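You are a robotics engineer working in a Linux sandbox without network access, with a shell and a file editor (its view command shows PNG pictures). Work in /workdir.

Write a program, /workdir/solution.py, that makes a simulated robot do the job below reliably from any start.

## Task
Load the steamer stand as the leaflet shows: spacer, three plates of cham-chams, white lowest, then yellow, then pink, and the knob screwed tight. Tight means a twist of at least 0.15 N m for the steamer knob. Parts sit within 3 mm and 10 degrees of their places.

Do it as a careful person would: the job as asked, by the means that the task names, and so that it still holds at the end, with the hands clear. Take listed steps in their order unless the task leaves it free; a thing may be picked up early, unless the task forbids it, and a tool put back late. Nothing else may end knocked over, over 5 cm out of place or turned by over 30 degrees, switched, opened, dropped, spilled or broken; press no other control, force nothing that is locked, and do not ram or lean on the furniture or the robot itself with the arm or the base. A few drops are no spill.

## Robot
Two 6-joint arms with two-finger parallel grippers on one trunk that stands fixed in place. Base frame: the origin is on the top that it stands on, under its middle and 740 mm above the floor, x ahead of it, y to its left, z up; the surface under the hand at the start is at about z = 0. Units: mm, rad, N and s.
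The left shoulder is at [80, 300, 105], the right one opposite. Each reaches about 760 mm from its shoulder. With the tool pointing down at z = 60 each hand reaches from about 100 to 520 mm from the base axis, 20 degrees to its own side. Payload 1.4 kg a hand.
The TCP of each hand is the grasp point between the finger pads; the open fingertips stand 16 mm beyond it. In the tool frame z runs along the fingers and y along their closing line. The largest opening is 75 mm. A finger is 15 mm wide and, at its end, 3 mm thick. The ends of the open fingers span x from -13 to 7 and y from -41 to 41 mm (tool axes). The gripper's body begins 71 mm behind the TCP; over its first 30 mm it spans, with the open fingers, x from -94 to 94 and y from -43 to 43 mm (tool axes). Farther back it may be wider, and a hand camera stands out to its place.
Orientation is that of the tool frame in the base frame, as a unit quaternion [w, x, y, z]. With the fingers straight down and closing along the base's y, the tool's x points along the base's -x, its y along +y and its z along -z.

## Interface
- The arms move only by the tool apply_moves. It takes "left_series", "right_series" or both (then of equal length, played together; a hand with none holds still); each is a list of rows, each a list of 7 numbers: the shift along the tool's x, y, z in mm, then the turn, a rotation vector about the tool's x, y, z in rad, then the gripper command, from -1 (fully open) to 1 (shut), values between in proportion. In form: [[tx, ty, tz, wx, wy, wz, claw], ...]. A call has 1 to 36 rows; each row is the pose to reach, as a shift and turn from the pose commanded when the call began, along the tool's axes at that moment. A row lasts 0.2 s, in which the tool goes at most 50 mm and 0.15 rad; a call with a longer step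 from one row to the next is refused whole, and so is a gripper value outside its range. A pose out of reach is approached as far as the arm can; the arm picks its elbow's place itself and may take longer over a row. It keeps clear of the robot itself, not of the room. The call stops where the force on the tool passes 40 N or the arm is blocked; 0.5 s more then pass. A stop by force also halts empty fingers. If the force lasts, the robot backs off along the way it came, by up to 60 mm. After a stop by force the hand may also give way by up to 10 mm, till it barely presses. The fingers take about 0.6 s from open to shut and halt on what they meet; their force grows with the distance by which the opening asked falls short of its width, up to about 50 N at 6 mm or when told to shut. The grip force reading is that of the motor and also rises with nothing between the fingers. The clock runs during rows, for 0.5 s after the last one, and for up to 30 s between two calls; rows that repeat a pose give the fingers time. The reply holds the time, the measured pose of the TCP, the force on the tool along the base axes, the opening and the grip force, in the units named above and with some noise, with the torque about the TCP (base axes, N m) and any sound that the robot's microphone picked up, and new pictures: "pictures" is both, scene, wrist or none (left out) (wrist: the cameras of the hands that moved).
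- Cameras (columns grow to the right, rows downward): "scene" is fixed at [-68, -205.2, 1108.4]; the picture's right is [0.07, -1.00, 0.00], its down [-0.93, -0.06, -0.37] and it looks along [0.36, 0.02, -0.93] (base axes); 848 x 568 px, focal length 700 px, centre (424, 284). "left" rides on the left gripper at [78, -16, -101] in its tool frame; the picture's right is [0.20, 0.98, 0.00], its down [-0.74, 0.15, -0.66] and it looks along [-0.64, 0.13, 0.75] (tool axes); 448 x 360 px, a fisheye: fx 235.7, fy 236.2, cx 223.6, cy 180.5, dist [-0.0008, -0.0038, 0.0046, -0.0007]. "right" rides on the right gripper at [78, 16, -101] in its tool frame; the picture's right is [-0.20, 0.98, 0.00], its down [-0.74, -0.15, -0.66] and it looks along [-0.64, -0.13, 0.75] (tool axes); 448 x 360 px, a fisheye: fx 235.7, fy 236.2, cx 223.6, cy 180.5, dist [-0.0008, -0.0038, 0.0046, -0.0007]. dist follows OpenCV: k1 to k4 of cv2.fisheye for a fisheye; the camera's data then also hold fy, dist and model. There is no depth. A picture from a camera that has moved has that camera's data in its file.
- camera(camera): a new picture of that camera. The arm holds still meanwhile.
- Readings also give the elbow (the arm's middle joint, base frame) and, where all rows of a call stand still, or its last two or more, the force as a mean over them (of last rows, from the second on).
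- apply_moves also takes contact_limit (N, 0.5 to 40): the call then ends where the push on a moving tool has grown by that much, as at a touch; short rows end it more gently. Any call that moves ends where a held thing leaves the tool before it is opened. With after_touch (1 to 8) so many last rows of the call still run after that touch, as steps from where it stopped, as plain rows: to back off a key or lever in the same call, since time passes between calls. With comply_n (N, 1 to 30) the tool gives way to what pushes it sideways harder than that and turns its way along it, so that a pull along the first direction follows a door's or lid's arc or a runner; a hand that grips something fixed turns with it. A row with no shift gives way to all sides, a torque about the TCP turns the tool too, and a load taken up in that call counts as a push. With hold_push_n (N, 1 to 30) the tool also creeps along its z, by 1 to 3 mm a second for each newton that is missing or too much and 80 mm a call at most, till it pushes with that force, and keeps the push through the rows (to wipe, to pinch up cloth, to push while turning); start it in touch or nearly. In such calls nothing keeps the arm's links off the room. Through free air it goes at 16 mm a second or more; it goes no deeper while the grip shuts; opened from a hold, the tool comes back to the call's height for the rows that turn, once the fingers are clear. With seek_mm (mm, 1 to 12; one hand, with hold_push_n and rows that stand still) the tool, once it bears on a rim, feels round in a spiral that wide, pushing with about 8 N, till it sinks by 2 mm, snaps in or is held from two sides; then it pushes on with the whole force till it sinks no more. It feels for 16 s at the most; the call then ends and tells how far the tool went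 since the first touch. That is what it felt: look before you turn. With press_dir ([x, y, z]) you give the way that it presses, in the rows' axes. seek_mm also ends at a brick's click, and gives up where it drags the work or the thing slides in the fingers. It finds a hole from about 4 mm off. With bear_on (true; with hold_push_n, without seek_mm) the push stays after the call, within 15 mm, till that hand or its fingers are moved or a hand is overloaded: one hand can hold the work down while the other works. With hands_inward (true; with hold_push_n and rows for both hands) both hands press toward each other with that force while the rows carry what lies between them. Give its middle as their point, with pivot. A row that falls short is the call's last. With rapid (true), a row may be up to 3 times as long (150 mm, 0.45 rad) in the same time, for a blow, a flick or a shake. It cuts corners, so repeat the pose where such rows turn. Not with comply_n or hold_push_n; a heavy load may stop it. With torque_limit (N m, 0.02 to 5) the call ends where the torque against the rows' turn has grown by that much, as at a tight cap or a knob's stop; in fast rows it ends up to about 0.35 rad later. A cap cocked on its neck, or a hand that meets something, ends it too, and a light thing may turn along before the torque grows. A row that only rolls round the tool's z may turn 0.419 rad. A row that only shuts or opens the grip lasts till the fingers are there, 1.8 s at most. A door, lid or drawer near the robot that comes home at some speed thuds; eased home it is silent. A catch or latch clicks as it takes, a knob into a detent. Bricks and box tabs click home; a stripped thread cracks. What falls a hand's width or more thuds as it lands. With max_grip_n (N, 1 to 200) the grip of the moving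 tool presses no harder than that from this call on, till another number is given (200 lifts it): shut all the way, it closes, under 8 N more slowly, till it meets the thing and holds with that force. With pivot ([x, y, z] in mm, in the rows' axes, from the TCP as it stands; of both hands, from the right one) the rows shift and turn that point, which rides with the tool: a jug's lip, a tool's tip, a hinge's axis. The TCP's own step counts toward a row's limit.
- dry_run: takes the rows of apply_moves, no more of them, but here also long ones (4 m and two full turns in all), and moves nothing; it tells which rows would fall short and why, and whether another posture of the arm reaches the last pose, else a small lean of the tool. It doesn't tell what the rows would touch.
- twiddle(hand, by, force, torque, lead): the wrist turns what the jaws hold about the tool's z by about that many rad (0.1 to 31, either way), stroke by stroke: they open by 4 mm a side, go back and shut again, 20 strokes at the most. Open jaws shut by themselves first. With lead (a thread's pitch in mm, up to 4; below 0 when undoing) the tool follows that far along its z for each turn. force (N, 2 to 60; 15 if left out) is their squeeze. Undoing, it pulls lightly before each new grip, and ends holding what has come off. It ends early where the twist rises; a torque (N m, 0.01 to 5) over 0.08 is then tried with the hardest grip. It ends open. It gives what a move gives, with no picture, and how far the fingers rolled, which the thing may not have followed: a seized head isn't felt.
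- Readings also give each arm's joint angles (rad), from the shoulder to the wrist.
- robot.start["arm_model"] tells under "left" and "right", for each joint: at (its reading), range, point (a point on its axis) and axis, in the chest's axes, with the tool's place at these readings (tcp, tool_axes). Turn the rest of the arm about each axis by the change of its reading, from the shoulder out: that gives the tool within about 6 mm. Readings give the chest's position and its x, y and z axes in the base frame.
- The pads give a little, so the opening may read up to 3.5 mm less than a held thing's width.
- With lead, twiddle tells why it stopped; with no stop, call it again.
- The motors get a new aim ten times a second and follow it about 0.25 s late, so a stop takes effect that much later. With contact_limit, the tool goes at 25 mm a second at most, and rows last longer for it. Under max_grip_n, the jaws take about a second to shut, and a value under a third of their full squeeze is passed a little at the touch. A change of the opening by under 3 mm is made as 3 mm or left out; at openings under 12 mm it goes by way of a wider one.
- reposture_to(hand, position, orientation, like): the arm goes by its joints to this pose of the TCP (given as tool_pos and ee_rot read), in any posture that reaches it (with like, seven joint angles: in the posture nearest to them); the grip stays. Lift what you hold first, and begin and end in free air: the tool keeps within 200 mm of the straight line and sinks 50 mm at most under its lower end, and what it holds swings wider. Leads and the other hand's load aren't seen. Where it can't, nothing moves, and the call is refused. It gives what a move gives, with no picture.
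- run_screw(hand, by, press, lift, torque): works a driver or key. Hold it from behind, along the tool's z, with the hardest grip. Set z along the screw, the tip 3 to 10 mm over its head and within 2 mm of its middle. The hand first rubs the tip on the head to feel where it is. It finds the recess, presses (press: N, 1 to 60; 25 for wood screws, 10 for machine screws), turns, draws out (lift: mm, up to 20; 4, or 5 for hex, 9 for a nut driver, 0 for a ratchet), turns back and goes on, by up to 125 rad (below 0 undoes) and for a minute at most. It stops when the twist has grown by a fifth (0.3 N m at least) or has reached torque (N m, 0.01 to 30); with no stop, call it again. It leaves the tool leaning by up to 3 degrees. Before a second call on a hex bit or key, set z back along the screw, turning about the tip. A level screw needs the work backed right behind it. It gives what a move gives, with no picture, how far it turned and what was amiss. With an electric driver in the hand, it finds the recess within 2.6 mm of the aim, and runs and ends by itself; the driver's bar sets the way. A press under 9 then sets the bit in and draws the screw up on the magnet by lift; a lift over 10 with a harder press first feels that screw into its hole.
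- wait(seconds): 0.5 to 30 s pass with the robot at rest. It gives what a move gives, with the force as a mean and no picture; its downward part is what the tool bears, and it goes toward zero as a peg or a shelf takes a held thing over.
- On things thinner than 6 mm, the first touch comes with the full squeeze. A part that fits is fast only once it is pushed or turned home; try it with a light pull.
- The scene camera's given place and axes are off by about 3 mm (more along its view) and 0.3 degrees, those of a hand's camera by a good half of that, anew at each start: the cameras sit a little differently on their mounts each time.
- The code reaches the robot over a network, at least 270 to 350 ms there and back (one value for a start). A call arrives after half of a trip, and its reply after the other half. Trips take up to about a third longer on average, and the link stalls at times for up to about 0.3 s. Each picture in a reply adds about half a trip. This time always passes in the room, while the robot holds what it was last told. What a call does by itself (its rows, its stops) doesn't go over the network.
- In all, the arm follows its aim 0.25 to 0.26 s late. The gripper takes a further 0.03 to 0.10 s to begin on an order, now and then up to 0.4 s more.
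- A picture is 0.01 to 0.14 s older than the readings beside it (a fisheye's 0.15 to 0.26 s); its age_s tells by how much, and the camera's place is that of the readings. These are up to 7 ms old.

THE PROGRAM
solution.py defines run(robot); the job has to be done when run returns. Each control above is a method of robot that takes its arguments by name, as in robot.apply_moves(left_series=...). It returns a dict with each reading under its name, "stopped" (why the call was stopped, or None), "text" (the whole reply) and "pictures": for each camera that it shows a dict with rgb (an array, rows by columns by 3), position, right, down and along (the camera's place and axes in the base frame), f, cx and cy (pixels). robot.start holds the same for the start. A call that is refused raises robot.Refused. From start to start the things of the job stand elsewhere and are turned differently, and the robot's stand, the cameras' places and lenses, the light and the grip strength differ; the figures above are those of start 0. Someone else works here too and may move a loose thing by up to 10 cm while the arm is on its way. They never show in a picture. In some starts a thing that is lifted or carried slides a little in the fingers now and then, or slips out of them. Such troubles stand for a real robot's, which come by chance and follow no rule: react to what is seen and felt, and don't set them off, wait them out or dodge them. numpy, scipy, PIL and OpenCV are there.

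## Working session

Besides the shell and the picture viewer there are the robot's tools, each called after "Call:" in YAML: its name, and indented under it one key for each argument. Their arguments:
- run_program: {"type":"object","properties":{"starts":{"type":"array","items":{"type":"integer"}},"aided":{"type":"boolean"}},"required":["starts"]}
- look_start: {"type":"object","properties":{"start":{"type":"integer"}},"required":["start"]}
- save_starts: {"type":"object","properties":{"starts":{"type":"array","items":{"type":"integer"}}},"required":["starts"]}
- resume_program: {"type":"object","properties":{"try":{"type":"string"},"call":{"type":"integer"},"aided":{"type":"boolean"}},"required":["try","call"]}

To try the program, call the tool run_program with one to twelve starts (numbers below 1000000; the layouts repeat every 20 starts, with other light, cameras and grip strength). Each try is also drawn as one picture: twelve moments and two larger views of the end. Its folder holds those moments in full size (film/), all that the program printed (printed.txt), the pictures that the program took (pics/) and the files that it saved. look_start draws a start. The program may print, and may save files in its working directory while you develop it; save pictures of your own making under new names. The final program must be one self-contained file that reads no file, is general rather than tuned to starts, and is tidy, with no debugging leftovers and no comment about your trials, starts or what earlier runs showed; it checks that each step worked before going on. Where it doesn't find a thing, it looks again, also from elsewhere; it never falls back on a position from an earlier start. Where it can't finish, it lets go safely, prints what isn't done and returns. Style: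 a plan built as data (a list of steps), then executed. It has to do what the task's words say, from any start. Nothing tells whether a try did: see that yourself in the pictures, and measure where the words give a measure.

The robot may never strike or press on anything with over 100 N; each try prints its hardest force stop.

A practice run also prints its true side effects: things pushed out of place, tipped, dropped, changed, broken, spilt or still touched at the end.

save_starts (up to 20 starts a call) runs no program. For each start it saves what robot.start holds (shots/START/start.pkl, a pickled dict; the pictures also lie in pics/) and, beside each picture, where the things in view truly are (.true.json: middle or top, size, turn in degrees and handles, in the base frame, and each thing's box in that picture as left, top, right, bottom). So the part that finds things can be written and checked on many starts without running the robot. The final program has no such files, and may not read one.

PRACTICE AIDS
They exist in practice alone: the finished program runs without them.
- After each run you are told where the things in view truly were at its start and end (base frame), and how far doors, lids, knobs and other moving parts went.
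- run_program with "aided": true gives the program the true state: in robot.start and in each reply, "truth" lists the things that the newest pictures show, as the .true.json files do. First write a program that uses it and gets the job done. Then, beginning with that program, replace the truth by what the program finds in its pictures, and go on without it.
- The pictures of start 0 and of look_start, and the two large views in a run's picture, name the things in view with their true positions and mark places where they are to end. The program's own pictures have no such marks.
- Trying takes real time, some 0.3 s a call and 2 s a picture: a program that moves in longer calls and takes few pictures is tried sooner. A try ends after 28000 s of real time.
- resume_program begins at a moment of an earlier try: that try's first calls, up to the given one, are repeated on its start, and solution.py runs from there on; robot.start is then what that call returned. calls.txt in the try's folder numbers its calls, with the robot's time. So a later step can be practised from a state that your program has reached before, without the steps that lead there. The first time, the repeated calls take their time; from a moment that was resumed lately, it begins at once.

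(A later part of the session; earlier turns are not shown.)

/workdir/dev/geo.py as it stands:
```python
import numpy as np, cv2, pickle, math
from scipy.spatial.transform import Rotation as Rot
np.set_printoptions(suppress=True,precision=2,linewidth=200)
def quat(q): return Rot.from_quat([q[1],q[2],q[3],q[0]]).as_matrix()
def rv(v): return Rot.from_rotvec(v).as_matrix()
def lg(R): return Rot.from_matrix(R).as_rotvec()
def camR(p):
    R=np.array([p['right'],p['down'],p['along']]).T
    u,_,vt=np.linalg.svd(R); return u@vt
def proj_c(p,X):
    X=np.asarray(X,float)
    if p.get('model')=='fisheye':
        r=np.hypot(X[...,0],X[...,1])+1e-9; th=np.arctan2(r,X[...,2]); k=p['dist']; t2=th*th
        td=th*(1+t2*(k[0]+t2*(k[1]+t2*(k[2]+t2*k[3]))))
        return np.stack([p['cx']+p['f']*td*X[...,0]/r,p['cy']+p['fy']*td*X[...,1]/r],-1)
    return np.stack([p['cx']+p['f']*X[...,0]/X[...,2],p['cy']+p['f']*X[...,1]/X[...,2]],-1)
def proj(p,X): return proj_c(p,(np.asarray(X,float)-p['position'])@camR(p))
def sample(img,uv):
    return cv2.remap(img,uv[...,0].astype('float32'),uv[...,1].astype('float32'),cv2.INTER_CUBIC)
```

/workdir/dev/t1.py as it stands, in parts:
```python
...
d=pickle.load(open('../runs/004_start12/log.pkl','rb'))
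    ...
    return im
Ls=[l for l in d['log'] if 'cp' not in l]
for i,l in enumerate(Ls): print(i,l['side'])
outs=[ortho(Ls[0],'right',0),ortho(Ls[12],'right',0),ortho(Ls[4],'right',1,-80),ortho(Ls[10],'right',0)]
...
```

View /workdir/dev/v/a.png

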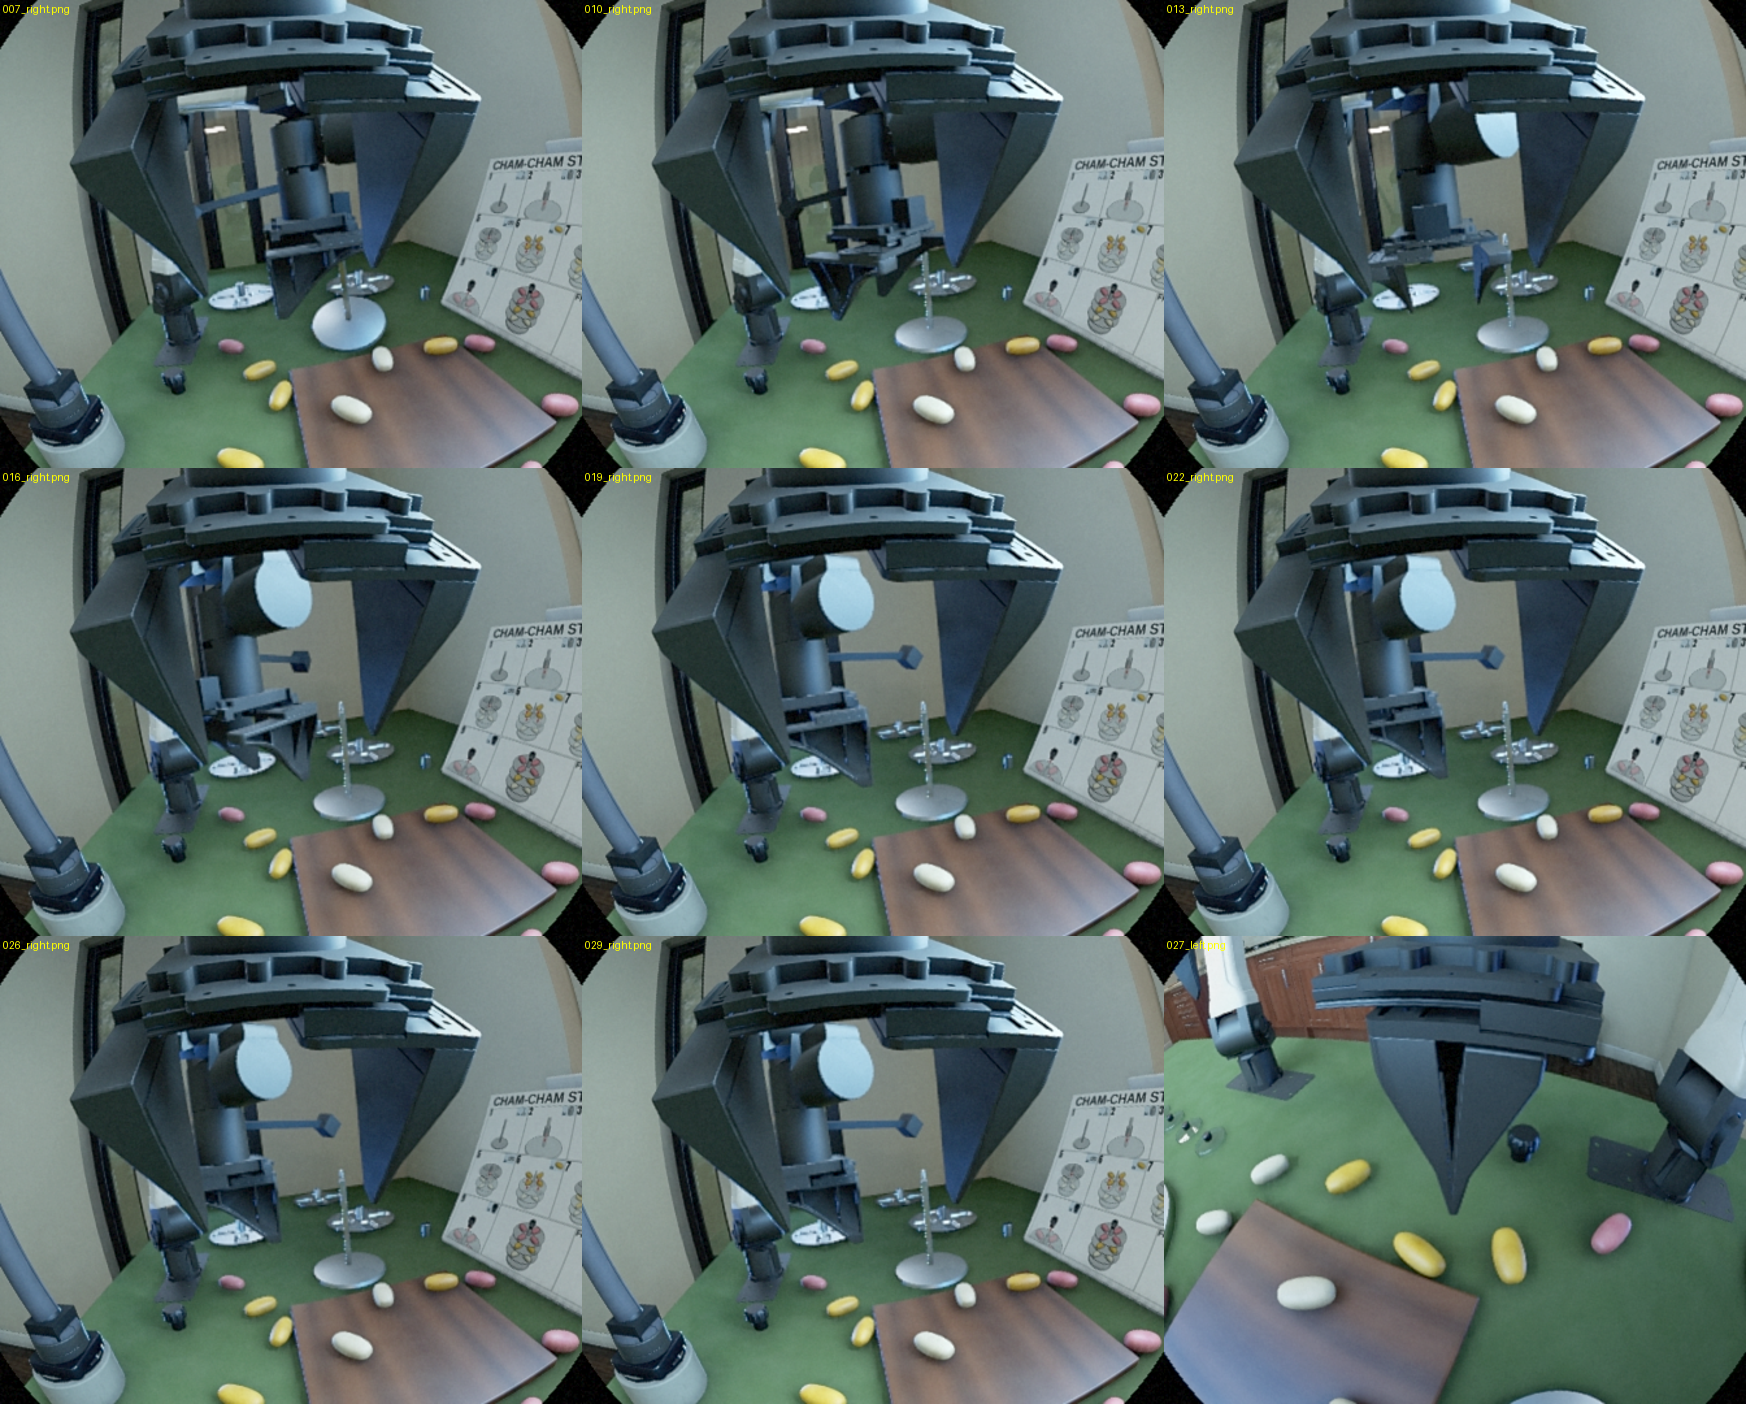

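```bash
cd /workdir/dev; python3 - <<'EOF'
s=open('t1.py').read()
s=s.replace("Ls=[l for l in d['log'] if 'cp' not in l]","""last=None
for l in d['log']:
    if 'cp' in l: last=l['r']
    else: print(l['r'].keys()) if last is None else None; l['r']={**last,**l['r']}
Ls=[l for l in d['log'] if 'cp' not in l]""").replace("for i,l in enumerate(Ls): print(i,l['side'])","")
open('t1.py','w').write(s)
EOF
python3 t1.py
```

```text
[  21.05 -355.79 -125.19]
[ -87.62  342.13 -118.26]
[-353.04  -23.35 -121.21]
[ -87.47  341.96 -118.17]
[ 572.75 -749.49 -388.36]
[ 1028.01 -1023.59  -429.52]
```

View /workdir/dev/v/a.png

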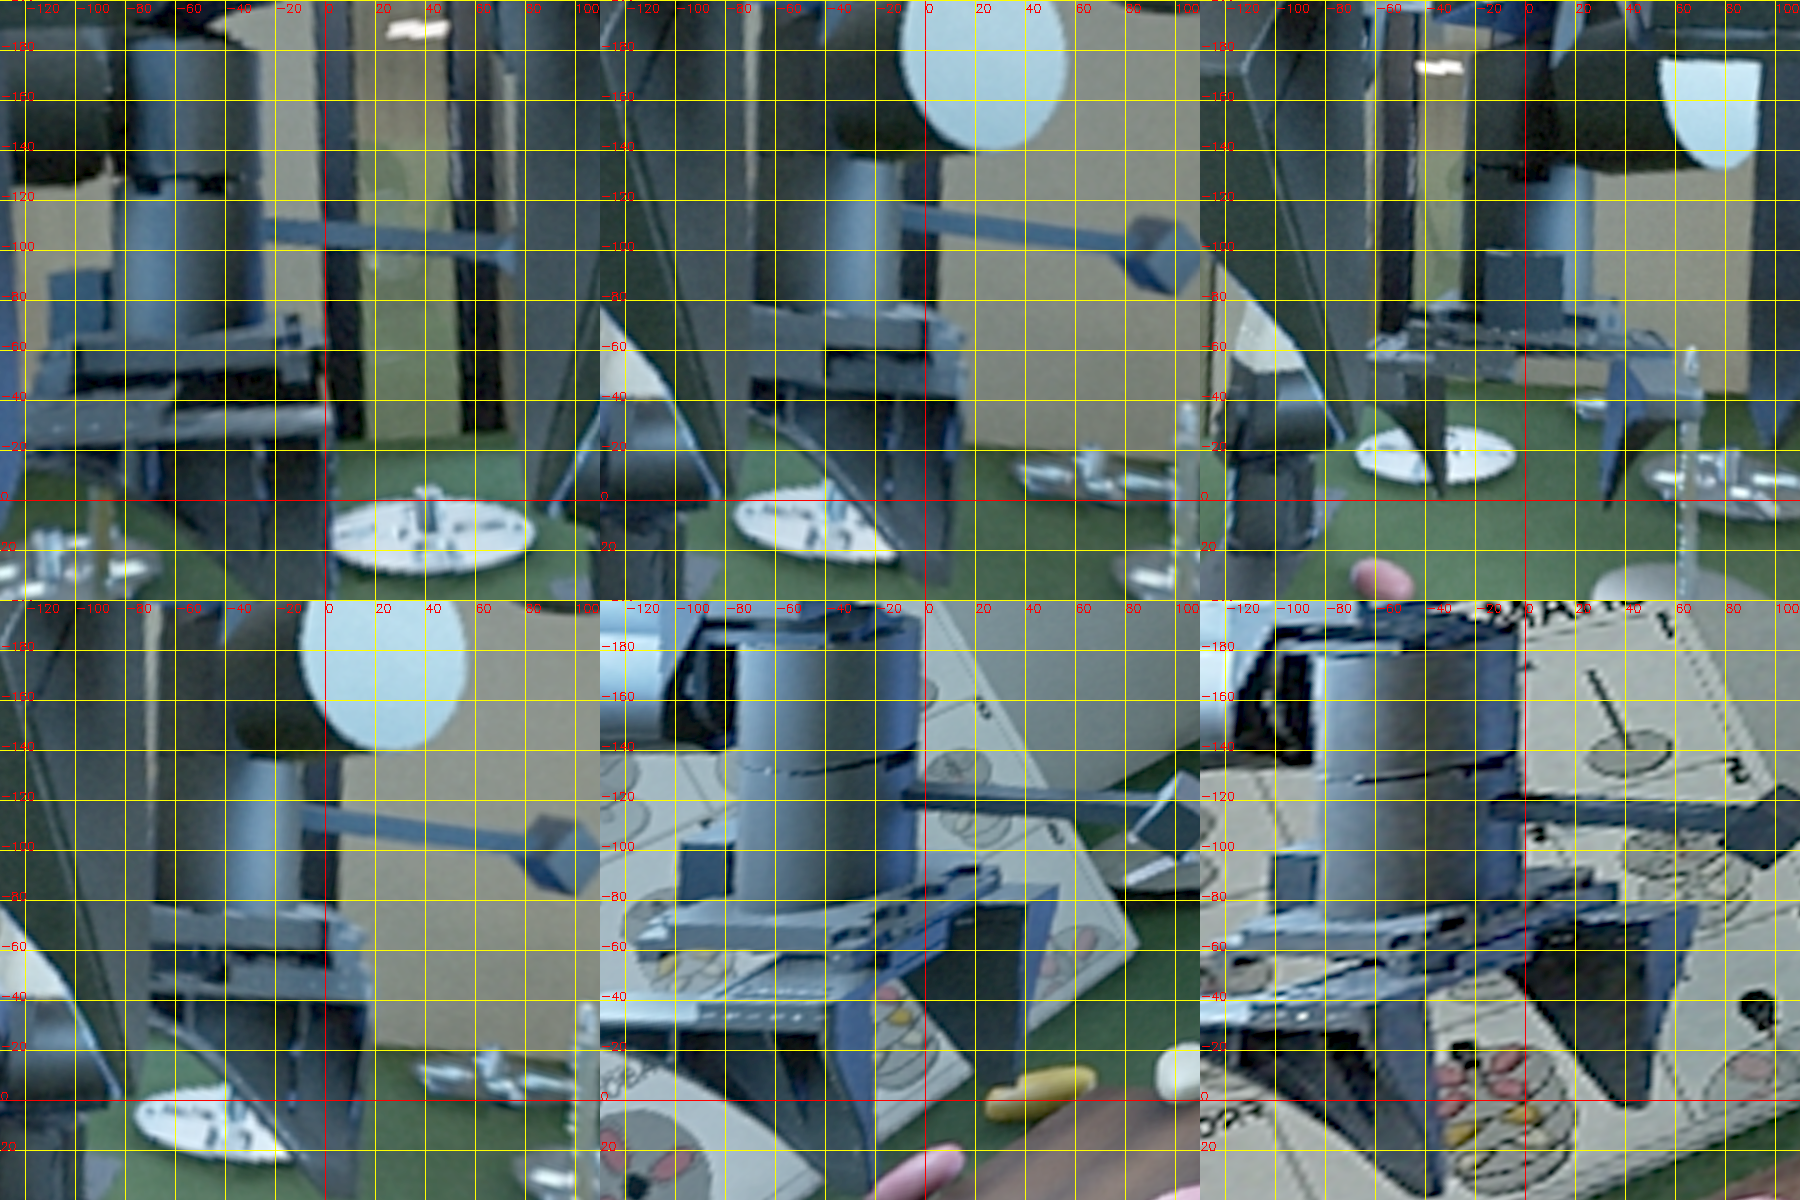

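```bash
cd /workdir/dev; cat > t2.py <<'EOF'
from geo import *
np.set_printoptions(precision=3)
def poe(m,q):
    T=np.eye(4)
    for i in range(7):
        a=np.array(m['axis'][i]); 
        if not a.any(): continue
        a=a/np.linalg.norm(a); R=rv(a*(q[i]-m['at'][i])); p=np.array(m['point'][i])
        J=np.eye(4); J[:3,:3]=R; J[:3,3]=p-R@p; T=T@J
    M=np.eye(4); M[:3,:3]=np.array(m['tool_axes']).T; M[:3,3]=m['tcp']
    T=T@M; T[2,3]+=105; return T
for run in ['003_start11','004_start12']:
  d=pickle.load(open(f'../runs/{run}/log.pkl','rb'))
  for l in d['log'][::3]:
    if 'cp' not in l: continue
    s=l['side']; r=l['r']; T=poe(d['start']['arm_model'][s],r[s+'_joint angles'])
    print(s,T[:3,3]-r[s+'_tool_pos'],np.degrees(lg(T[:3,:3]@quat(r[s+'_ee_rot']).T)))
# zero config
for st in (0,4,7):
  m=pickle.load(open(f'../shots/{st}/start.pkl','rb'))['arm_model']
  for s in m:
    mm=m[s]; q=[0,0,0,np.pi/2,0,np.pi/2,0]; T=np.eye(4); out=[]
    for i in range(7):
        a=np.array(mm['axis'][i])
        if not a.any(): continue
        a=a/np.linalg.norm(a); p=np.array(mm['point'][i]); out.append(np.r_[T[:3,:3]@p+T[:3,3],T[:3,:3]@a])
        R=rv(a*(q[i]-mm['at'][i])); J=np.eye(4); J[:3,:3]=R; J[:3,3]=p-R@p; T=T@J
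    if st==0: print(np.array(out))
    print(poe(mm,q)[:3].ravel())
EOF
python3 t2.py
```

```text
left [0.02  0.054 0.031] [0.028 0.008 0.002]
left [ 0.162 -0.053 -0.449] [ 0.064  0.128 -0.119]
left [ 0.024 -0.099 -0.084] [-0.021  0.034 -0.052]
left [-0.348 -0.007  0.022] [-0.104 -0.014  0.038]
left [-0.016  0.13   0.259] [ 0.05  -0.062  0.044]
left [-0.066  0.14  -0.095] [-0.061  0.016  0.053]
right [ 0.24   0.066 -0.231] [ 0.022 -0.022 -0.031]
right [-0.404 -0.066  0.279] [0.035 0.02  0.013]
right [0.325 0.208 0.016] [-0.007 -0.005  0.072]
[[ 60.    300.    -40.9     0.      0.     -1.   ]
 [ 80.001 299.943   0.     -0.      1.      0.   ]
 [ 79.988 299.941 264.022  -0.      1.     -0.   ]
 [324.968 299.944 324.027  -0.      1.      0.   ]
 [398.89  300.022 363.528  -0.     -0.      1.   ]
 [434.18  300.03  324.047  -1.     -0.     -0.   ]]
[  0.     -0.      1.    565.25    0.      1.      0.    299.997  -1.      0.      0.    385.091]
[[  60.    -300.     -40.9      0.       0.       1.   ]
 [  80.001 -299.936    0.       0.       1.       0.   ]
 [  79.98  -299.921  264.053    0.       1.       0.   ]
 [ 324.945 -299.934  323.994    0.       1.      -0.   ]
 [ 398.948 -299.991  363.522    0.      -0.      -1.   ]
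 [ 434.174 -299.972  324.029    1.      -0.      -0.   ]]
[  -0.       0.       1.     565.232    0.       1.      -0.    -300.009   -1.       0.      -0.     385.062]
[ -0.      0.      1.    565.319  -0.      1.     -0.    299.922  -1.      0.     -0.    384.997]
[   0.      -0.       1.     565.324   -0.       1.       0.    -299.972   -1.       0.       0.     385.053]
[ -0.     -0.      1.    565.343   0.      1.      0.    299.983  -1.     -0.     -0.    384.898]
[   0.      -0.       1.     565.382   -0.       1.       0.    -299.942   -1.      -0.       0.     384.98 ]
```

```bash
cd /workdir/dev; cat > kin.py <<'EOF'
from geo import *
DOWN=np.diag([-1.,1.,-1.])
def Rx(a): c,s=math.cos(a),math.sin(a); return np.array([[1,0,0],[0,c,-s],[0,s,c]])
def Ry(a): c,s=math.cos(a),math.sin(a); return np.array([[c,0,s],[0,1,0],[-s,0,c]])
def Rz(a): c,s=math.cos(a),math.sin(a); return np.array([[c,-s,0],[s,c,0],[0,0,1]])
def ori(yaw,tilt=0.0): return Rz(math.radians(yaw))@Ry(-math.radians(tilt))@DOWN
FOOT={'left':np.array([60.,300,105]),'right':np.array([60.,-300,105])}
TOOL=np.array([[0,0,1.],[0,1,0],[-1,0,0]])
LINKS=np.array([[20,0,0],[0,0,264.],[245,0,60],[73.9,0,0],[0,0,0],[166.4,0,-44]])
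AX=np.array([[0,0,1.],[0,1,0],[0,1,0],[0,1,0],[0,0,1],[1,0,0]])
ROT=[Rz,Ry,Ry,Ry,Rz,Rx]
LO=np.array([-2.58,-1.536,-1.536,-1.536,-1.536,-2.059]); HI=np.array([2.58,2.059,1.483,1.536,1.536,2.059])
def canon(side,q):
    s=-1 if side=='left' else 1
    return np.array([s*q[0],q[1],q[3]-np.pi/2,q[4],-s*(q[5]-np.pi/2),s*q[6]])
def chain(side,q):
    p=FOOT[side].copy(); R=np.eye(3); P=[];A=[]
    for i in range(6):
        P.append(p); A.append(R@AX[i]); R=R@ROT[i](q[i]); p=p+R@LINKS[i]
    return p,R@TOOL,np.array(P),np.array(A)
def fk(side,q): return chain(side,q)[:2]
def ik(side,p,R):
    w=p-166.4*R[:,2]-44*R[:,0]-FOOT[side]
    az=math.atan2(w[1],w[0]); M=Rz(-az)@R@TOOL.T
    pitch=math.atan2(-M[2,0],M[0,0]); q5=math.asin(np.clip(M[1,0],-1,1)); q6=math.atan2(-M[1,2],M[1,1])
    if pitch<-np.pi/2: pitch+=2*np.pi
    r=math.hypot(w[0],w[1])-20-73.9*math.cos(pitch); h=w[2]+73.9*math.sin(pitch)
    a,b=264.,math.hypot(245,60); d=math.hypot(r,h)
    if d>=a+b or d<20: return None
    q2=math.atan2(r,h)-math.acos((a*a+d*d-b*b)/(2*a*d))
    q3=math.pi-math.acos((a*a+b*b-d*d)/(2*a*b))-math.atan2(245,60)
    return np.array([az,q2,q3,pitch-q2-q3,q5,q6])
def margin(side,p,R):
    q=ik(side,np.array(p,float),R)
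    if q is None: return -1
    lo=LO.copy(); lo[2]=-1.0
    return min((q-lo).min(),(HI-q).min())
EOF
cat > t3.py <<'EOF'
from kin import *
np.set_printoptions(precision=3)
d=pickle.load(open(f'../runs/003_start11/log.pkl','rb'))
for l in d['log'][::4]:
    s=l['side']; r=l['r']; q=canon(s,r[s+'_joint angles']); p,R=fk(s,q)
    print(p-r[s+'_tool_pos'],np.degrees(lg(R@quat(r[s+'_ee_rot']).T)),ik(s,p,R)-q)
for z in (15,55,95,135,180,215):
  print('z',z,' half range of yaw (deg) by tilt (rows) and radius', list(range(120,680,40)))
  for t in (0,10,20,25,30,35,40,45,50):
    row=[]
    for r in range(120,680,40):
        ok=[y for y in range(0,181,5) if margin('left',[60+r,300,z],ori(y,t))>0.06]
        row.append('    .  ' if not ok else '%3d-%-3d'%(ok[0],ok[-1]))
    print('%3d'%t,' '.join(row))
EOF
python3 t3.py
```

```text
[ 0.066  0.023 -0.019] [0.027 0.011 0.007] [-0.  0. -0.  0.  0. -0.]
[ 0.05  -0.077  0.038] [-0.073  0.075  0.033] [ 0.  0. -0.  0. -0.  0.]
[-0.067  0.364  0.047] [-0.037  0.019  0.057] [ 0.  0.  0. -0.  0.  0.]
[0.022 0.075 0.19 ] [ 0.052 -0.061  0.048] [ 0.  0.  0. -0.  0.  0.]
[-0.132 -0.134 -0.231] [-0.015  0.056  0.069] [-0. -0.  0. -0.  0. -0.]
[-0.076  0.175  0.187] [0.027 0.032 0.076] [ 0.  0. -0.  0. -0.  0.]
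z 15  half range of yaw (deg) by tilt (rows) and radius [120, 160, 200, 240, 280, 320, 360, 400, 440, 480, 520, 560, 600, 640]
  0   0-130   0-125   0-125   0-120   0-120   0-120   0-120   0-120   0-115  60-115 115-115     .       .       .  
 10   0-120   0-115   0-115   0-115   0-115   0-115   0-115   0-115   0-115   0-115     .       .       .       .  
 20   0-105   0-105   0-105   0-105   0-110   0-110   0-110   0-110   0-110   0-105   0-60      .       .       .  
 25   0-95    0-100   0-100   0-105   0-105   0-105   0-105   0-105   0-105   0-95    0-70    0-25      .       .  
 30   0-90    0-95    0-95    0-100   0-100   0-100   0-100   0-105   0-105   0-95    0-75    0-45      .       .  
 35   0-80    0-90    0-90    0-95    0-95    0-100   0-100   0-100   0-100   0-90    0-75    0-55    0-25      .  
 40   0-70    0-80    0-85    0-90    0-90    0-95    0-95    0-95    0-95    0-90    0-75    0-60    0-40      .  
 45  15-60    0-75    0-80    0-85    0-90    0-90    0-90    0-95    0-95    0-85    0-75    0-65    0-45    0-20 
 50  15-50   10-65    0-75    0-80    0-85    0-85    0-90    0-90    0-90    0-85    0-75    0-65    0-50    0-35 
z 55  half range of yaw (deg) by tilt (rows) and radius [120, 160, 200, 240, 280, 320, 360, 400, 440, 480, 520, 560, 600, 640]
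  0   0-130   0-125   0-125   0-120   0-120   0-120   0-120   0-120   0-115  90-115     .       .       .       .  
 10   0-120   0-115   0-115   0-115   0-115   0-115   0-115   0-115   0-115   0-90      .       .       .       .  
 20   0-105   0-105   0-105   0-105   0-110   0-110   0-110   0-110   0-105   0-85    0-35      .       .       .  
 25   0-95    0-100   0-100   0-105   0-105   0-105   0-105   0-105   0-100   0-85    0-55      .       .       .  
 30   0-90    0-95    0-95    0-100   0-100   0-100   0-100   0-105   0-95    0-85    0-65    0-30      .       .  
 35   0-80    0-90    0-90    0-95    0-95    0-100   0-100   0-100   0-90    0-85    0-70    0-45      .       .  
 40   0-70    0-80    0-85    0-90    0-90    0-95    0-95    0-95    0-90    0-85    0-70    0-55    0-30      .  
 45   0-60    0-75    0-80    0-85    0-90    0-90    0-90    0-90    0-90    0-80    0-70    0-60    0-40    0-5  
 50  10-50    0-65    0-75    0-80    0-85    0-85    0-90    0-90    0-85    0-80    0-75    0-60    0-50    0-30 
z 95  half range of yaw (deg) by tilt (rows) and radius [120, 160, 200, 240, 280, 320, 360, 400, 440, 480, 520, 560, 600, 640]
  0   0-130   0-125   0-125   0-120   0-120   0-120   0-120   0-120  85-115     .       .       .       .       .  
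 10   0-115   0-115   0-115   0-115   0-115   0-115   0-115   0-115   0-95      .       .       .       .       .  
 20   0-95    0-105   0-105   0-105   0-110   0-110   0-110   0-100   0-85    0-65      .       .       .       .  
 25   0-85    0-100   0-100   0-105   0-105   0-105   0-105   0-95    0-85    0-70    0-35      .       .       .  
 30   0-75    0-95    0-95    0-100   0-100   0-100   0-100   0-95    0-85    0-75    0-50      .       .       .  
 35   0-70    0-90    0-90    0-95    0-95    0-100   0-95    0-90    0-85    0-75    0-60    0-35      .       .  
 40   0-60    0-80    0-85    0-90    0-90    0-95    0-90    0-90    0-80    0-75    0-65    0-45    0-15      .  
 45   0-45    0-75    0-80    0-85    0-90    0-90    0-90    0-85    0-80    0-75    0-65    0-50    0-30      .  
 50   0-35    0-65    0-75    0-80    0-85    0-85    0-85    0-85    0-80    0-75    0-70    0-55    0-40    0-15 
z 135  half range of yaw (deg) by tilt (rows) and radius [120, 160, 200, 240, 280, 320, 360, 400, 440, 480, 520, 560, 600, 640]
  0   0-60    0-115   0-125   0-120   0-120   0-120  50-120 105-120     .       .       .       .       .       .  
 10   0-70    0-95    0-110   0-115   0-115   0-115   0-105   0-75      .       .       .       .       .       .  
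 20   0-65    0-85    0-95    0-100   0-100   0-95    0-90    0-80    0-65    0-35      .       .       .       .  
 25   0-60    0-80    0-90    0-95    0-95    0-90    0-90    0-80    0-70    0-55      .       .       .       .  
 30   0-55    0-75    0-85    0-90    0-90    0-90    0-85    0-80    0-75    0-60    0-30      .       .       .  
 35   0-45    0-70    0-80    0-85    0-85    0-85    0-85    0-80    0-75    0-65    0-45    0-5       .       .  
 40   0-40    0-65    0-75    0-80    0-85    0-85    0-80    0-80    0-75    0-70    0-55    0-30      .       .  
 45   0-30    0-60    0-70    0-80    0-80    0-80    0-80    0-80    0-75    0-70    0-60    0-45    0-20      .  
 50   0-20    0-55    0-70    0-75    0-80    0-80    0-80    0-75    0-75    0-70    0-60    0-50    0-35      .  
z 180  half range of yaw (deg) by tilt (rows) and radius [120, 160, 200, 240, 280, 320, 360, 400, 440, 480, 520, 560, 600, 640]
  0     .       .       .       .       .       .       .       .       .       .       .       .       .       .  
 10     .     0-25    0-50    0-60    0-65    0-55    0-25      .       .       .       .       .       .       .  
 20   0-25    0-50    0-65    0-70    0-70    0-70    0-65    0-55    0-35      .       .       .       .       .  
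 25   0-30    0-50    0-65    0-70    0-75    0-70    0-70    0-60    0-50    0-5       .       .       .       .  
 30   0-30    0-50    0-65    0-70    0-75    0-75    0-70    0-65    0-55    0-40      .       .       .       .  
 35   0-30    0-50    0-60    0-70    0-70    0-75    0-70    0-70    0-60    0-50    0-25      .       .       .  
 40   0-25    0-50    0-60    0-70    0-70    0-70    0-70    0-70    0-65    0-60    0-40      .       .       .  
 45   0-20    0-45    0-60    0-65    0-70    0-70    0-70    0-70    0-65    0-60    0-50    0-30      .       .  
 50   0-15    0-40    0-55    0-65    0-70    0-70    0-70    0-70    0-70    0-65    0-55    0-40    0-15      .  
z 215  half range of yaw (deg) by tilt (rows) and radius [120, 160, 200, 240, 280, 320, 360, 400, 440, 480, 520, 560, 600, 640]
  0     .       .       .       .       .       .       .       .       .       .       .       .       .       .  
 10     .       .       .       .       .       .       .       .       .       .       .       .       .       .  
 20     .     0-10    0-35    0-45    0-50    0-45    0-40    0-20      .       .       .       .       .       .  
 25     .     0-30    0-45    0-50    0-55    0-55    0-50    0-40    0-25      .       .       .       .       .  
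 30   0-10    0-35    0-50    0-55    0-60    0-60    0-55    0-50    0-40      .       .       .       .       .  
 35   0-20    0-35    0-50    0-55    0-60    0-60    0-60    0-55    0-50    0-35      .       .       .       .  
 40   0-20    0-35    0-50    0-55    0-60    0-65    0-65    0-60    0-55    0-45    0-20      .       .       .  
 45   0-15    0-35    0-50    0-60    0-60    0-65    0-65    0-65    0-60    0-55    0-35      .       .       .  
 50   0-10    0-35    0-50    0-55    0-60    0-65    0-65    0-65    0-65    0-60    0-45    0-25      .       .  
```

```bash
cd /workdir; cat > dev/e3.py <<'EOF'
import sys; sys.path.insert(0,'/workdir/dev')
from kin import *
LOG=[]
class Arm:
    def __init__(s,robot,side):
        s.r=robot; s.side=side; s.last=robot.start
        s.p=np.array(robot.start[side+'_tool_pos']); s.R=quat(robot.start[side+'_ee_rot']); s.g=-1
    def meas(s,r=None):
        r=r or s.last
        return np.array(r[s.side+'_tool_pos']),quat(r[s.side+'_ee_rot'])
    def path(s,p,R,v=30,w=0.12):
        n=max(1,math.ceil(np.linalg.norm(p-s.p)/v),math.ceil(np.linalg.norm(lg(s.R.T@R))/w))
        return [(s.p+(p-s.p)*k/n,s.R@rv(lg(s.R.T@R)*k/n)) for k in range(1,n+1)]
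    def go(s,p,R=None,g=None,v=30,w=0.12,hold=1,tag='',quiet=False,**kw):
        p=np.array(p,float); R=s.R if R is None else R
        if g is not None: s.g=g
        P=s.path(p,R,v,w)
        assert min(margin(s.side,*x) for x in P)>0.01,(p,[margin(s.side,*x) for x in P])
        P+=[P[-1]]*hold
        while P:
            c,P=P[:36],P[36:]
            rows=[[*map(float,s.R.T@(a-s.p)),*map(float,lg(s.R.T@b)),float(s.g)] for a,b in c]
            k2=dict(kw)
            if P: k2.pop('pictures',None)
            r=s.r.apply_moves(**{s.side+'_series':rows},**k2)
            s.p,s.R=c[-1]; s.last=r
            LOG.append(dict(side=s.side,cp=s.p.copy(),cR=s.R.copy(),r=r,tag=tag))
            mp,mR=s.meas()
            extra=[x for x in r['text'].split('\n') if not x.startswith(('left_','right_','chest','time','left joints','right joints','truth','pictures'))]
            if not quiet: print(len(LOG),tag,s.side,'t',r['time'],'cmd',s.p,'err',mp-s.p,np.degrees(lg(mR@s.R.T)),'F',r.get(s.side+'_mean force',r[s.side+'_wrist_force']),'op',r[s.side+'_opening'],r[s.side+'_gripper_force'],r['stopped'],extra)
            if r['stopped']: break
        return r
def cam(robot,c,tag=''):
    r=robot.camera(camera=c); LOG.append(dict(side=c,r=r,tag=tag)); return r
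def dump(robot):
    pickle.dump(dict(start=robot.start,log=LOG),open('log.pkl','wb'))
EOF
cp dev/e3.py dev/base1.py; cat > dev/e3.py <<'EOF'
def run(robot):
    L=Arm(robot,'left'); rng=np.random.default_rng(0)
    T=robot.start['truth']
    plates=[np.array(t['centre']) for t in T if t['name']=='steamer plate']
    stand=[np.array(t['centre']) for t in T if t['name']=='steamer stand'][0]
    def clear(p,R):
        pts=p+np.array([[0,0,16],[85,0,-110],[-94,60,-50],[-94,-60,-50],[0,70,-50],[0,-70,-50],[0,40,16],[0,-40,16]])@R.T
        return all((x[2]>55 and (np.hypot(*(x-stand)[:2])>70 or x[2]>195) and x[0]<650) for x in pts) and (np.hypot(*(p-stand)[:2])>110 or p[2]>200)
    try:
        n=0
        for c in plates:
            k=0
            while k<20:
                az=math.degrees(math.atan2(c[1]-300,c[0]-60))
                R=ori(az+rng.uniform(-100,100),rng.uniform(-5,35))
                if rng.random()<.3: R=ori(az+rng.uniform(-10,10),rng.uniform(0,35))
                d=R@np.array([-.64,.13,.75])@np.eye(3); d=rv(R@np.array([.13,1,0])*rng.uniform(.05,.4))@d
                p=c-d*rng.uniform(140,330)-R@np.array([78,-16,-101])
                if p[2]>230 or np.hypot(p[0]-60,p[1]-300)<170 or d[2]>-.4: continue
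                if not all(margin('left',*x)>.05 and clear(*x) for x in L.path(p,R)): continue
                L.go(p,R,pictures='wrist',hold=2,tag='cal',quiet=True); k+=1
        c=plates[0]; p=np.array([c[0]-10,c[1],110.]); R=ori(0,10)
        L.go(p,R,hold=2,pictures='wrist',tag='s')
        for ax in range(3):
            e=np.eye(3)[ax]
            for s in (1,2,3,5,4,3,2,0,-2,0):
                L.go(p+e*s,R,hold=1,pictures='wrist',tag='step%d'%ax)
    finally:
        dump(robot)
EOF
cat dev/base1.py dev/e3.py > solution.py
```

```text
(no output)
```

Call:
run_program:
  starts: [11]
  aided: true

```text
start 11: the program ran to its end; ended at 198 s after 91 calls; force stops 1, the hardest at 40 N; side effects: none; picture: runs/005_start11/film.png
truly, at the start (base frame, mm): steamer stand middle [378.0, 86.0, 84.0], turned -87.0 degrees; spacer sleeve middle [200.0, -17.0, 12.0], turned -117.0 degrees; steamer plate middle [273.0, 293.0, 20.0], turned -87.0 degrees; white cham-cham middle [221.0, -232.0, 10.0], turned 37.0 degrees; white cham-cham middle [267.0, 68.0, 10.0], turned 139.0 degrees; white cham-cham middle [514.0, 123.0, 10.0], turned 98.0 degrees; white cham-cham middle [473.0, -297.0, 22.0], turned -53.0 degrees; steamer plate middle [518.0, 485.0, 20.0], turned 9.0 degrees; yellow cham-cham middle [462.0, -209.0, 22.0], turned -132.0 degrees; yellow cham-cham middle [321.0, -24.0, 10.0], turned -118.0 degrees; yellow cham-cham middle [186.0, 96.0, 10.0], turned 54.0 degrees; yellow cham-cham middle [141.0, -12.0, 10.0], turned 140.0 degrees; steamer plate middle [528.0, 250.0, 20.0], turned -87.0 degrees; pink cham-cham middle [387.0, -328.0, 10.0], turned 168.0 degrees; pink cham-cham middle [502.0, 49.0, 10.0], turned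 146.0 degrees; pink cham-cham middle [443.0, -51.0, 16.0], turned -64.0 degrees
truly, at the end (base frame, mm): steamer stand middle [287.0, 136.0, 84.0], turned -57.0 degrees; spacer sleeve middle [200.0, -17.0, 12.0], turned -117.0 degrees; steamer plate middle [273.0, 293.0, 20.0], turned -87.0 degrees; white cham-cham middle [221.0, -232.0, 10.0], turned 37.0 degrees; white cham-cham middle [208.0, 63.0, 10.0], turned 109.0 degrees; white cham-cham middle [514.0, 123.0, 10.0], turned 98.0 degrees; white cham-cham middle [473.0, -297.0, 22.0], turned -53.0 degrees; steamer plate middle [518.0, 485.0, 20.0], turned 9.0 degrees; yellow cham-cham middle [462.0, -209.0, 22.0], turned -132.0 degrees; yellow cham-cham middle [321.0, -24.0, 10.0], turned -118.0 degrees; yellow cham-cham middle [186.0, 96.0, 10.0], turned 54.0 degrees; yellow cham-cham middle [141.0, -12.0, 10.0], turned 140.0 degrees; steamer plate middle [528.0, 250.0, 20.0], turned -87.0 degrees; pink cham-cham middle [387.0, -328.0, 10.0], turned 168.0 degrees; pink cham-cham middle [502.0, 49.0, 10.0], turned 146.0 degrees; pink cham-cham middle [443.0, -51.0, 16.0], turned -64.0 degrees
t t 178.7 cmd [263. 296. 110.] err [  5.9 -53.4  27.4] [ 21.57   8.2  -44.2 ] F [-1.0, 0.2, -0.4] op 74.9 0.0 None ['stops so far: 1, the hardest at 40 N']
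78 step1 left t 180.1 cmd [263. 295. 110.] err [  5.7 -52.7  27.4] [ 21.57   8.19 -44.31] F [0.4, 0.6, 0.0] op 74.9 0.1 None ['stops so far: 1, the hardest at 40 N']
79 step1 left t 181.4 cmd [263. 293. 110.] err [  4.5 -52.8  27.4] [ 21.43   7.96 -44.17] F [-0.1, -0.2, 1.2] op 74.9 0.1 None ['stops so far: 1, the hardest at 40 N']
80 step1 left t 182.8 cmd [263. 291. 110.] err [  3.7 -52.2  27. ] [ 21.55   7.96 -44.16] F [0.9, 0.5, 0.7] op 74.9 0.1 None ['stops so far: 1, the hardest at 40 N']
81 step1 left t 184.2 cmd [263. 293. 110.] err [  4.  -53.2  26.9] [ 21.54   8.08 -44.05] F [0.0, 0.7, -0.6] op 74.9 0.1 None ['stops so far: 1, the hardest at 40 N']
82 step2 left t 185.5 cmd [263. 293. 111.] err [  3.6 -53.   26. ] [ 21.54   8.2  -44.06] F [0.3, -0.4, -1.2] op 74.9 0.1 None ['stops so far: 1, the hardest at 40 N']
83 step2 left t 186.9 cmd [263. 293. 112.] err [  3.9 -53.2  26.3] [ 21.54   8.08 -44.05] F [-1.4, -0.1, -1.6] op 74.9 0.0 None ['stops so far: 1, the hardest at 40 N']
84 step2 left t 188.2 cmd [263. 293. 113.] err [  4.3 -53.6  26.3] [ 21.54   7.96 -44.05] F [-1.1, 0.4, -1.2] op 74.9 0.1 None ['stops so far: 1, the hardest at 40 N']
85 step2 left t 189.6 cmd [263. 293. 115.] err [  4.2 -54.6  26.7] [ 21.55   8.08 -44.16] F [-0.2, 1.8, -1.1] op 74.9 0.1 None ['stops so far: 1, the hardest at 40 N']
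86 step2 left t 191.0 cmd [263. 293. 114.] err [  4.7 -54.2  27.6] [ 21.65   8.08 -43.93] F [-0.1, -0.3, 0.7] op 74.9 0.1 None ['stops so far: 1, the hardest at 40 N']
87 step2 left t 192.4 cmd [263. 293. 113.] err [  4.  -53.8  27.2] [ 21.54   8.2  -43.95] F [0.2, 0.0, 0.7] op 74.9 0.1 None ['stops so far: 1, the hardest at 40 N']
88 step2 left t 193.7 cmd [263. 293. 112.] err [  3.5 -53.   26.8] [ 21.66   8.44 -44.04] F [1.1, -1.2, 1.1] op 74.9 0.0 None ['stops so far: 1, the hardest at 40 N']
89 step2 left t 195.1 cmd [263. 293. 110.] err [  3.6 -52.9  27. ] [ 21.66   8.44 -44.04] F [0.1, -2.2, 0.3] op 74.9 0.1 None ['stops so far: 1, the hardest at 40 N']
90 step2 left t 196.4 cmd [263. 293. 108.] err [  4.  -51.7  27.3] [ 21.66   8.44 -44.04] F [-0.2, -2.2, 1.2] op 74.9 0.1 None ['stops so far: 1, the hardest at 40 N']
91 step2 left t 197.8 cmd [263. 293. 110.] err [  3.  -52.2  25.3] [ 21.66   8.44 -44.04] F [-0.4, 0.6, -1.2] op 74.9 0.0 None ['stops so far: 1, the hardest at 40 N']
```

```bash
cd /workdir/dev; cat > t4.py <<'EOF'
from kin import *
d=pickle.load(open(f'../runs/005_start11/log.pkl','rb'))
for i,l in enumerate(d['log']):
    r=l['r']
    if r['stopped']:
        print(i,r['text']); print(d['log'][i-1]['cp'],l['cp']); 
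for i,l in enumerate(d['log'][60:]):
    r=l['r']; print(l['tag'],l['cp']-d['log'][60]['cp'],np.array(r['left_tool_pos'])-d['log'][60]['r']['left_tool_pos'], end=' | ' if i%2 else '\n') 
EOF
python3 t4.py | grep -v ^right_
```

```text
47 time: 126.7
left_tool_pos: [335.1, 86.9, 107.5]
left_ee_rot: [0.194, 0.378, 0.901, 0.084]
left_wrist_force: [-1.9, 1.2, -1.4]
left_ft_torque: [-0.02, -0.06, -0.05]
left_opening: 74.9
left_gripper_force: 0.1
left_joint angles: [0.808, 0.176, 0.0, 1.724, 0.941, 1.878, -0.033]
left_elbow: [105.9, 252.0, 365.0]
left joints allow a turn about the tool's z of: [2.094, -2.094]
chest position: [0.1, -0.2, 105.1]
chest axes: [[1.0, 0.0, 0.0], [0.0, 1.0, 0.0], [0.0, 0.0, 1.0]]
stops so far: 1, the hardest at 40 N
stopped in row 5 (left hand): the force on the tool passed its limit at 40 N (the readings are from after the stop); the commanded pose is now the measured one
[441.12 245.01 172.7 ] [420.27 231.22 141.27]
s [0. 0. 0.] [0. 0. 0.]
step0 [1. 0. 0.] [0.1 0.2 0. ] | step0 [2. 0. 0.] [ 0.3  0.5 -1.3]
step0 [3. 0. 0.] [ 0.4  0.3 -1.3] | step0 [5. 0. 0.] [ 1.7 -0.2 -2.2]
step0 [4. 0. 0.] [ 1.9 -1.1 -2. ] | step0 [3. 0. 0.] [ 2. -1. -2.]
step0 [2. 0. 0.] [ 1.3 -0.3 -2.2] | step0 [0. 0. 0.] [ 0.2  0.7 -1.9]
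step0 [-2.  0.  0.] [-0.8  1.9 -1. ] | step0 [0. 0. 0.] [-0.8  1.7 -1. ]
step1 [0. 1. 0.] [-0.7  1.9 -1. ] | step1 [0. 2. 0.] [-0.1  2.9 -0.8]
step1 [0. 3. 0.] [ 0.3  3.4 -0.7] | step1 [0. 5. 0.] [ 1.7  4.4 -0.3]
step1 [0. 4. 0.] [ 1.8  4.4 -0.3] | step1 [0. 3. 0.] [ 1.6  3.9 -0.4]
step1 [0. 2. 0.] [ 1.4  3.6 -0.4] | step1 [0. 0. 0.] [ 0.2  1.5 -0.4]
step1 [ 0. -2.  0.] [-0.6  0.1 -0.8] | step1 [0. 0. 0.] [-0.3  1.1 -0.9]
step2 [0. 0. 1.] [-0.7  1.3 -0.8] | step2 [0. 0. 2.] [-0.4  1.1  0.5]
step2 [0. 0. 3.] [0.  0.7 1.5] | step2 [0. 0. 5.] [-0.1 -0.3  3.9]
step2 [0. 0. 4.] [0.4 0.1 3.8] | step2 [0. 0. 3.] [-0.3  0.5  2.4]
step2 [0. 0. 2.] [-0.8  1.3  1. ] | step2 [0. 0. 0.] [-0.7  1.4 -0.8]
step2 [ 0.  0. -2.] [-0.3  2.6 -2.5] | step2 [0. 0. 0.] [-1.3  2.1 -2.5]
```

```bash
cd /workdir/dev; cat > t4.py <<'EOF'
from kin import *
d=pickle.load(open(f'../runs/005_start11/log.pkl','rb'))
for i,l in enumerate(d['log'][:50]):
    r=l['r']
    extra=[x for x in r['text'].split('\n') if not x.startswith(('left_','right_','chest','time','left joints','right joints','truth','pictures'))]
    e=np.array(r['left_tool_pos'])-l['cp']
    if extra or np.abs(e).max()>3.5: print(i,l['cp'],e,ik('left',l['cp'],l['cR']),extra)
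EOF
python3 t4.py | head -20
```

```text
2 [265.66 243.82  80.72] [-12.56  70.08   5.38] [-0.5  -0.13  0.57  1.3   0.54 -1.88] ["left hand out of reach, approached as far as the arm can: row 10 (row 10: the arm would meet the robot's body; short by 4.0 mm and 0.087 rad)"]
3 [279.45 294.46  91.65] [23.05  6.74 -0.85] [-0.   -0.17  0.52  1.07  0.04 -0.29] []
4 [284.78 296.32  89.31] [21.22 -0.12 -0.01] [ 0.06  0.01  0.39  1.2  -0.01 -0.34] []
5 [270.84 247.33 104.59] [-11.44  57.97   4.11] [-0.01 -0.17  0.5   1.25 -0.04 -1.3 ] []
6 [275.61 250.02 105.5 ] [-14.21  51.68   4.4 ] [-0.2  -0.19  0.48  1.3   0.22 -1.66] []
7 [234.08 281.48  71.4 ] [54.92 64.52  6.1 ] [-0.08 -0.32  0.72  1.04  0.03 -0.18] []
8 [247.03 281.52  86.47] [43.07 51.58  2.53] [-0.11 -0.43  0.73  0.99  0.11 -0.36] []
9 [240.52 301.94 111.67] [66.78 36.06 -1.87] [ 0.1  -0.64  0.76  1.   -0.2   0.39] ['left hand out of reach, approached as far as the arm can: row 6 (row 6: joint 4, 6 at its end (1 is at the shoulder); short by 5.0 mm and 0.052 rad)']
10 [255.45 288.42 160.77] [45.95 27.68 -4.17] [-0.08 -0.15  0.25  1.43 -0.    0.1 ] []
11 [270.81 299.37  88.62] [33.79 14.03 41.98] [ 0.17 -0.33  0.67  1.07 -0.45  1.22] ['left hand out of reach, approached as far as the arm can: row 4 (row 4: joint 4 at its end (1 is at the shoulder); short by 2.0 mm and 0.052 rad)']
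12 [296.86 284.89  71.47] [ 9.24  7.71 30.73] [-0.12  0.13  0.35  1.18  0.02  0.24] []
13 [238.98 260.07 112.19] [14.22 45.93 39.81] [-0.41 -0.5   0.68  1.15  0.43 -1.03] []
14 [281.82 299.22  88.79] [27.38  5.58 35.91] [ 0.03 -0.17  0.54  1.06  0.09 -0.54] []
15 [243.64 287.09  72.77] [34.06 46.41 46.03] [-0.11 -0.65  0.92  0.82  0.1  -0.19] []
16 [273.92 290.66  75.96] [23.48 21.54 37.54] [-0.07 -0.04  0.49  1.11 -0.    0.12] []
17 [277.93 282.07  77.39] [17.77 19.63 34.71] [ 0.13 -0.19  0.62  1.14 -0.01 -1.5 ] []
18 [260.52 249.48 162.32] [-2.62 18.32 23.88] [-0.19 -0.24  0.29  1.46  0.18 -1.28] []
19 [276.09 265.6   96.69] [ 3.31 21.4  30.71] [-0.39 -0.1   0.48  1.23  0.07  1.06] []
20 [498.23 433.24 106.85] [  41.37 -222.44    5.35] [ 0.28  0.67 -0.58  1.25  0.22 -0.76] ['left hand out of reach, approached as far as the arm can: row 22 (row 22: joint 4 at its end (1 is at the shoulder); short by 5.0 mm and 0.035 rad)']
21 [475.89 458.93  94.45] [  74.71 -211.83   14.65] [ 0.35  0.37 -0.02  0.71  0.05 -0.09] []
```

```bash
cd /workdir/dev; cat > t5.py <<'EOF'
from kin import *
from scipy.optimize import least_squares
from scipy.ndimage import map_coordinates
from PIL import Image
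d=pickle.load(open(f'../runs/003_start11/log.pkl','rb'))
l=[l for l in d['log'] if l['r'].get('pictures')]
def rimfit(p,c,h=8):
    img=p['rgb'].astype(float); g=cv2.GaussianBlur(img[...,2],(0,0),.7)
    a=np.linspace(0,2*np.pi,120,endpoint=False); C=np.c_[80*np.cos(a),80*np.sin(a),np.full(120,h)]
    x=np.zeros(6)
    def P(x,X): return proj(p,X@rv(x[3:]).T+x[:3]+[c[0],c[1],0])
    for w in (22,12,6,3,3):
        uv=P(x,C); n=P(x,C*[1.01,1.01,1])-uv; t=np.roll(uv,1,0)-np.roll(uv,-1,0); nn=np.c_[t[:,1],-t[:,0]]; nn/=np.linalg.norm(nn,axis=1)[:,None]; nn*=np.sign((nn*n).sum(1))[:,None]
        s=np.arange(-w,w+.1,.25); S=uv[:,None]+nn[:,None]*s[None,:,None]
        v=map_coordinates(g,[S[...,1],S[...,0]],order=1,mode='nearest'); dv=-np.gradient(v,axis=1)
        if w>6: dv=dv/(v+10)
        k=dv.argmax(1); E=S[np.arange(120),k]
        x=least_squares(lambda x:np.r_[((P(x,C)-E)*nn).sum(1),x[3:]*3],x,loss='cauchy',f_scale=max(.4,w/8)).x
    return x,P
outs=[]
for i,j in enumerate(l):
    p=j['r']['pictures'].get('left')
    if p is None: continue
    if i in (6,7):
        x,P=rimfit(p,(273,293)); print(i,x[:3],np.degrees(x[3:]))
        k=5; u,v=np.meshgrid(np.arange(-85,85,1/k),np.arange(-85,85,1/k))
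        X=np.stack([-v,-u,u*0+8],-1)@Rz(math.radians(3)).T
        im=sample(p['rgb'],P(x,X))
        for t in range(-80,81,10):
            cv2.line(im,(int((t+85)*k),0),(int((t+85)*k),850),(255,255,0),1); cv2.line(im,(0,int((t+85)*k)),(850,int((t+85)*k)),(255,255,0),1)
        outs.append(im)
Image.fromarray(np.hstack(outs)).save('v/a.png')
EOF
python3 t5.py
```

```text
6 [-18.53  -4.62  34.36] [2.8  2.81 0.5 ]
7 [-4.92 -1.28  8.74] [ 0.55  3.58 -0.01]
```

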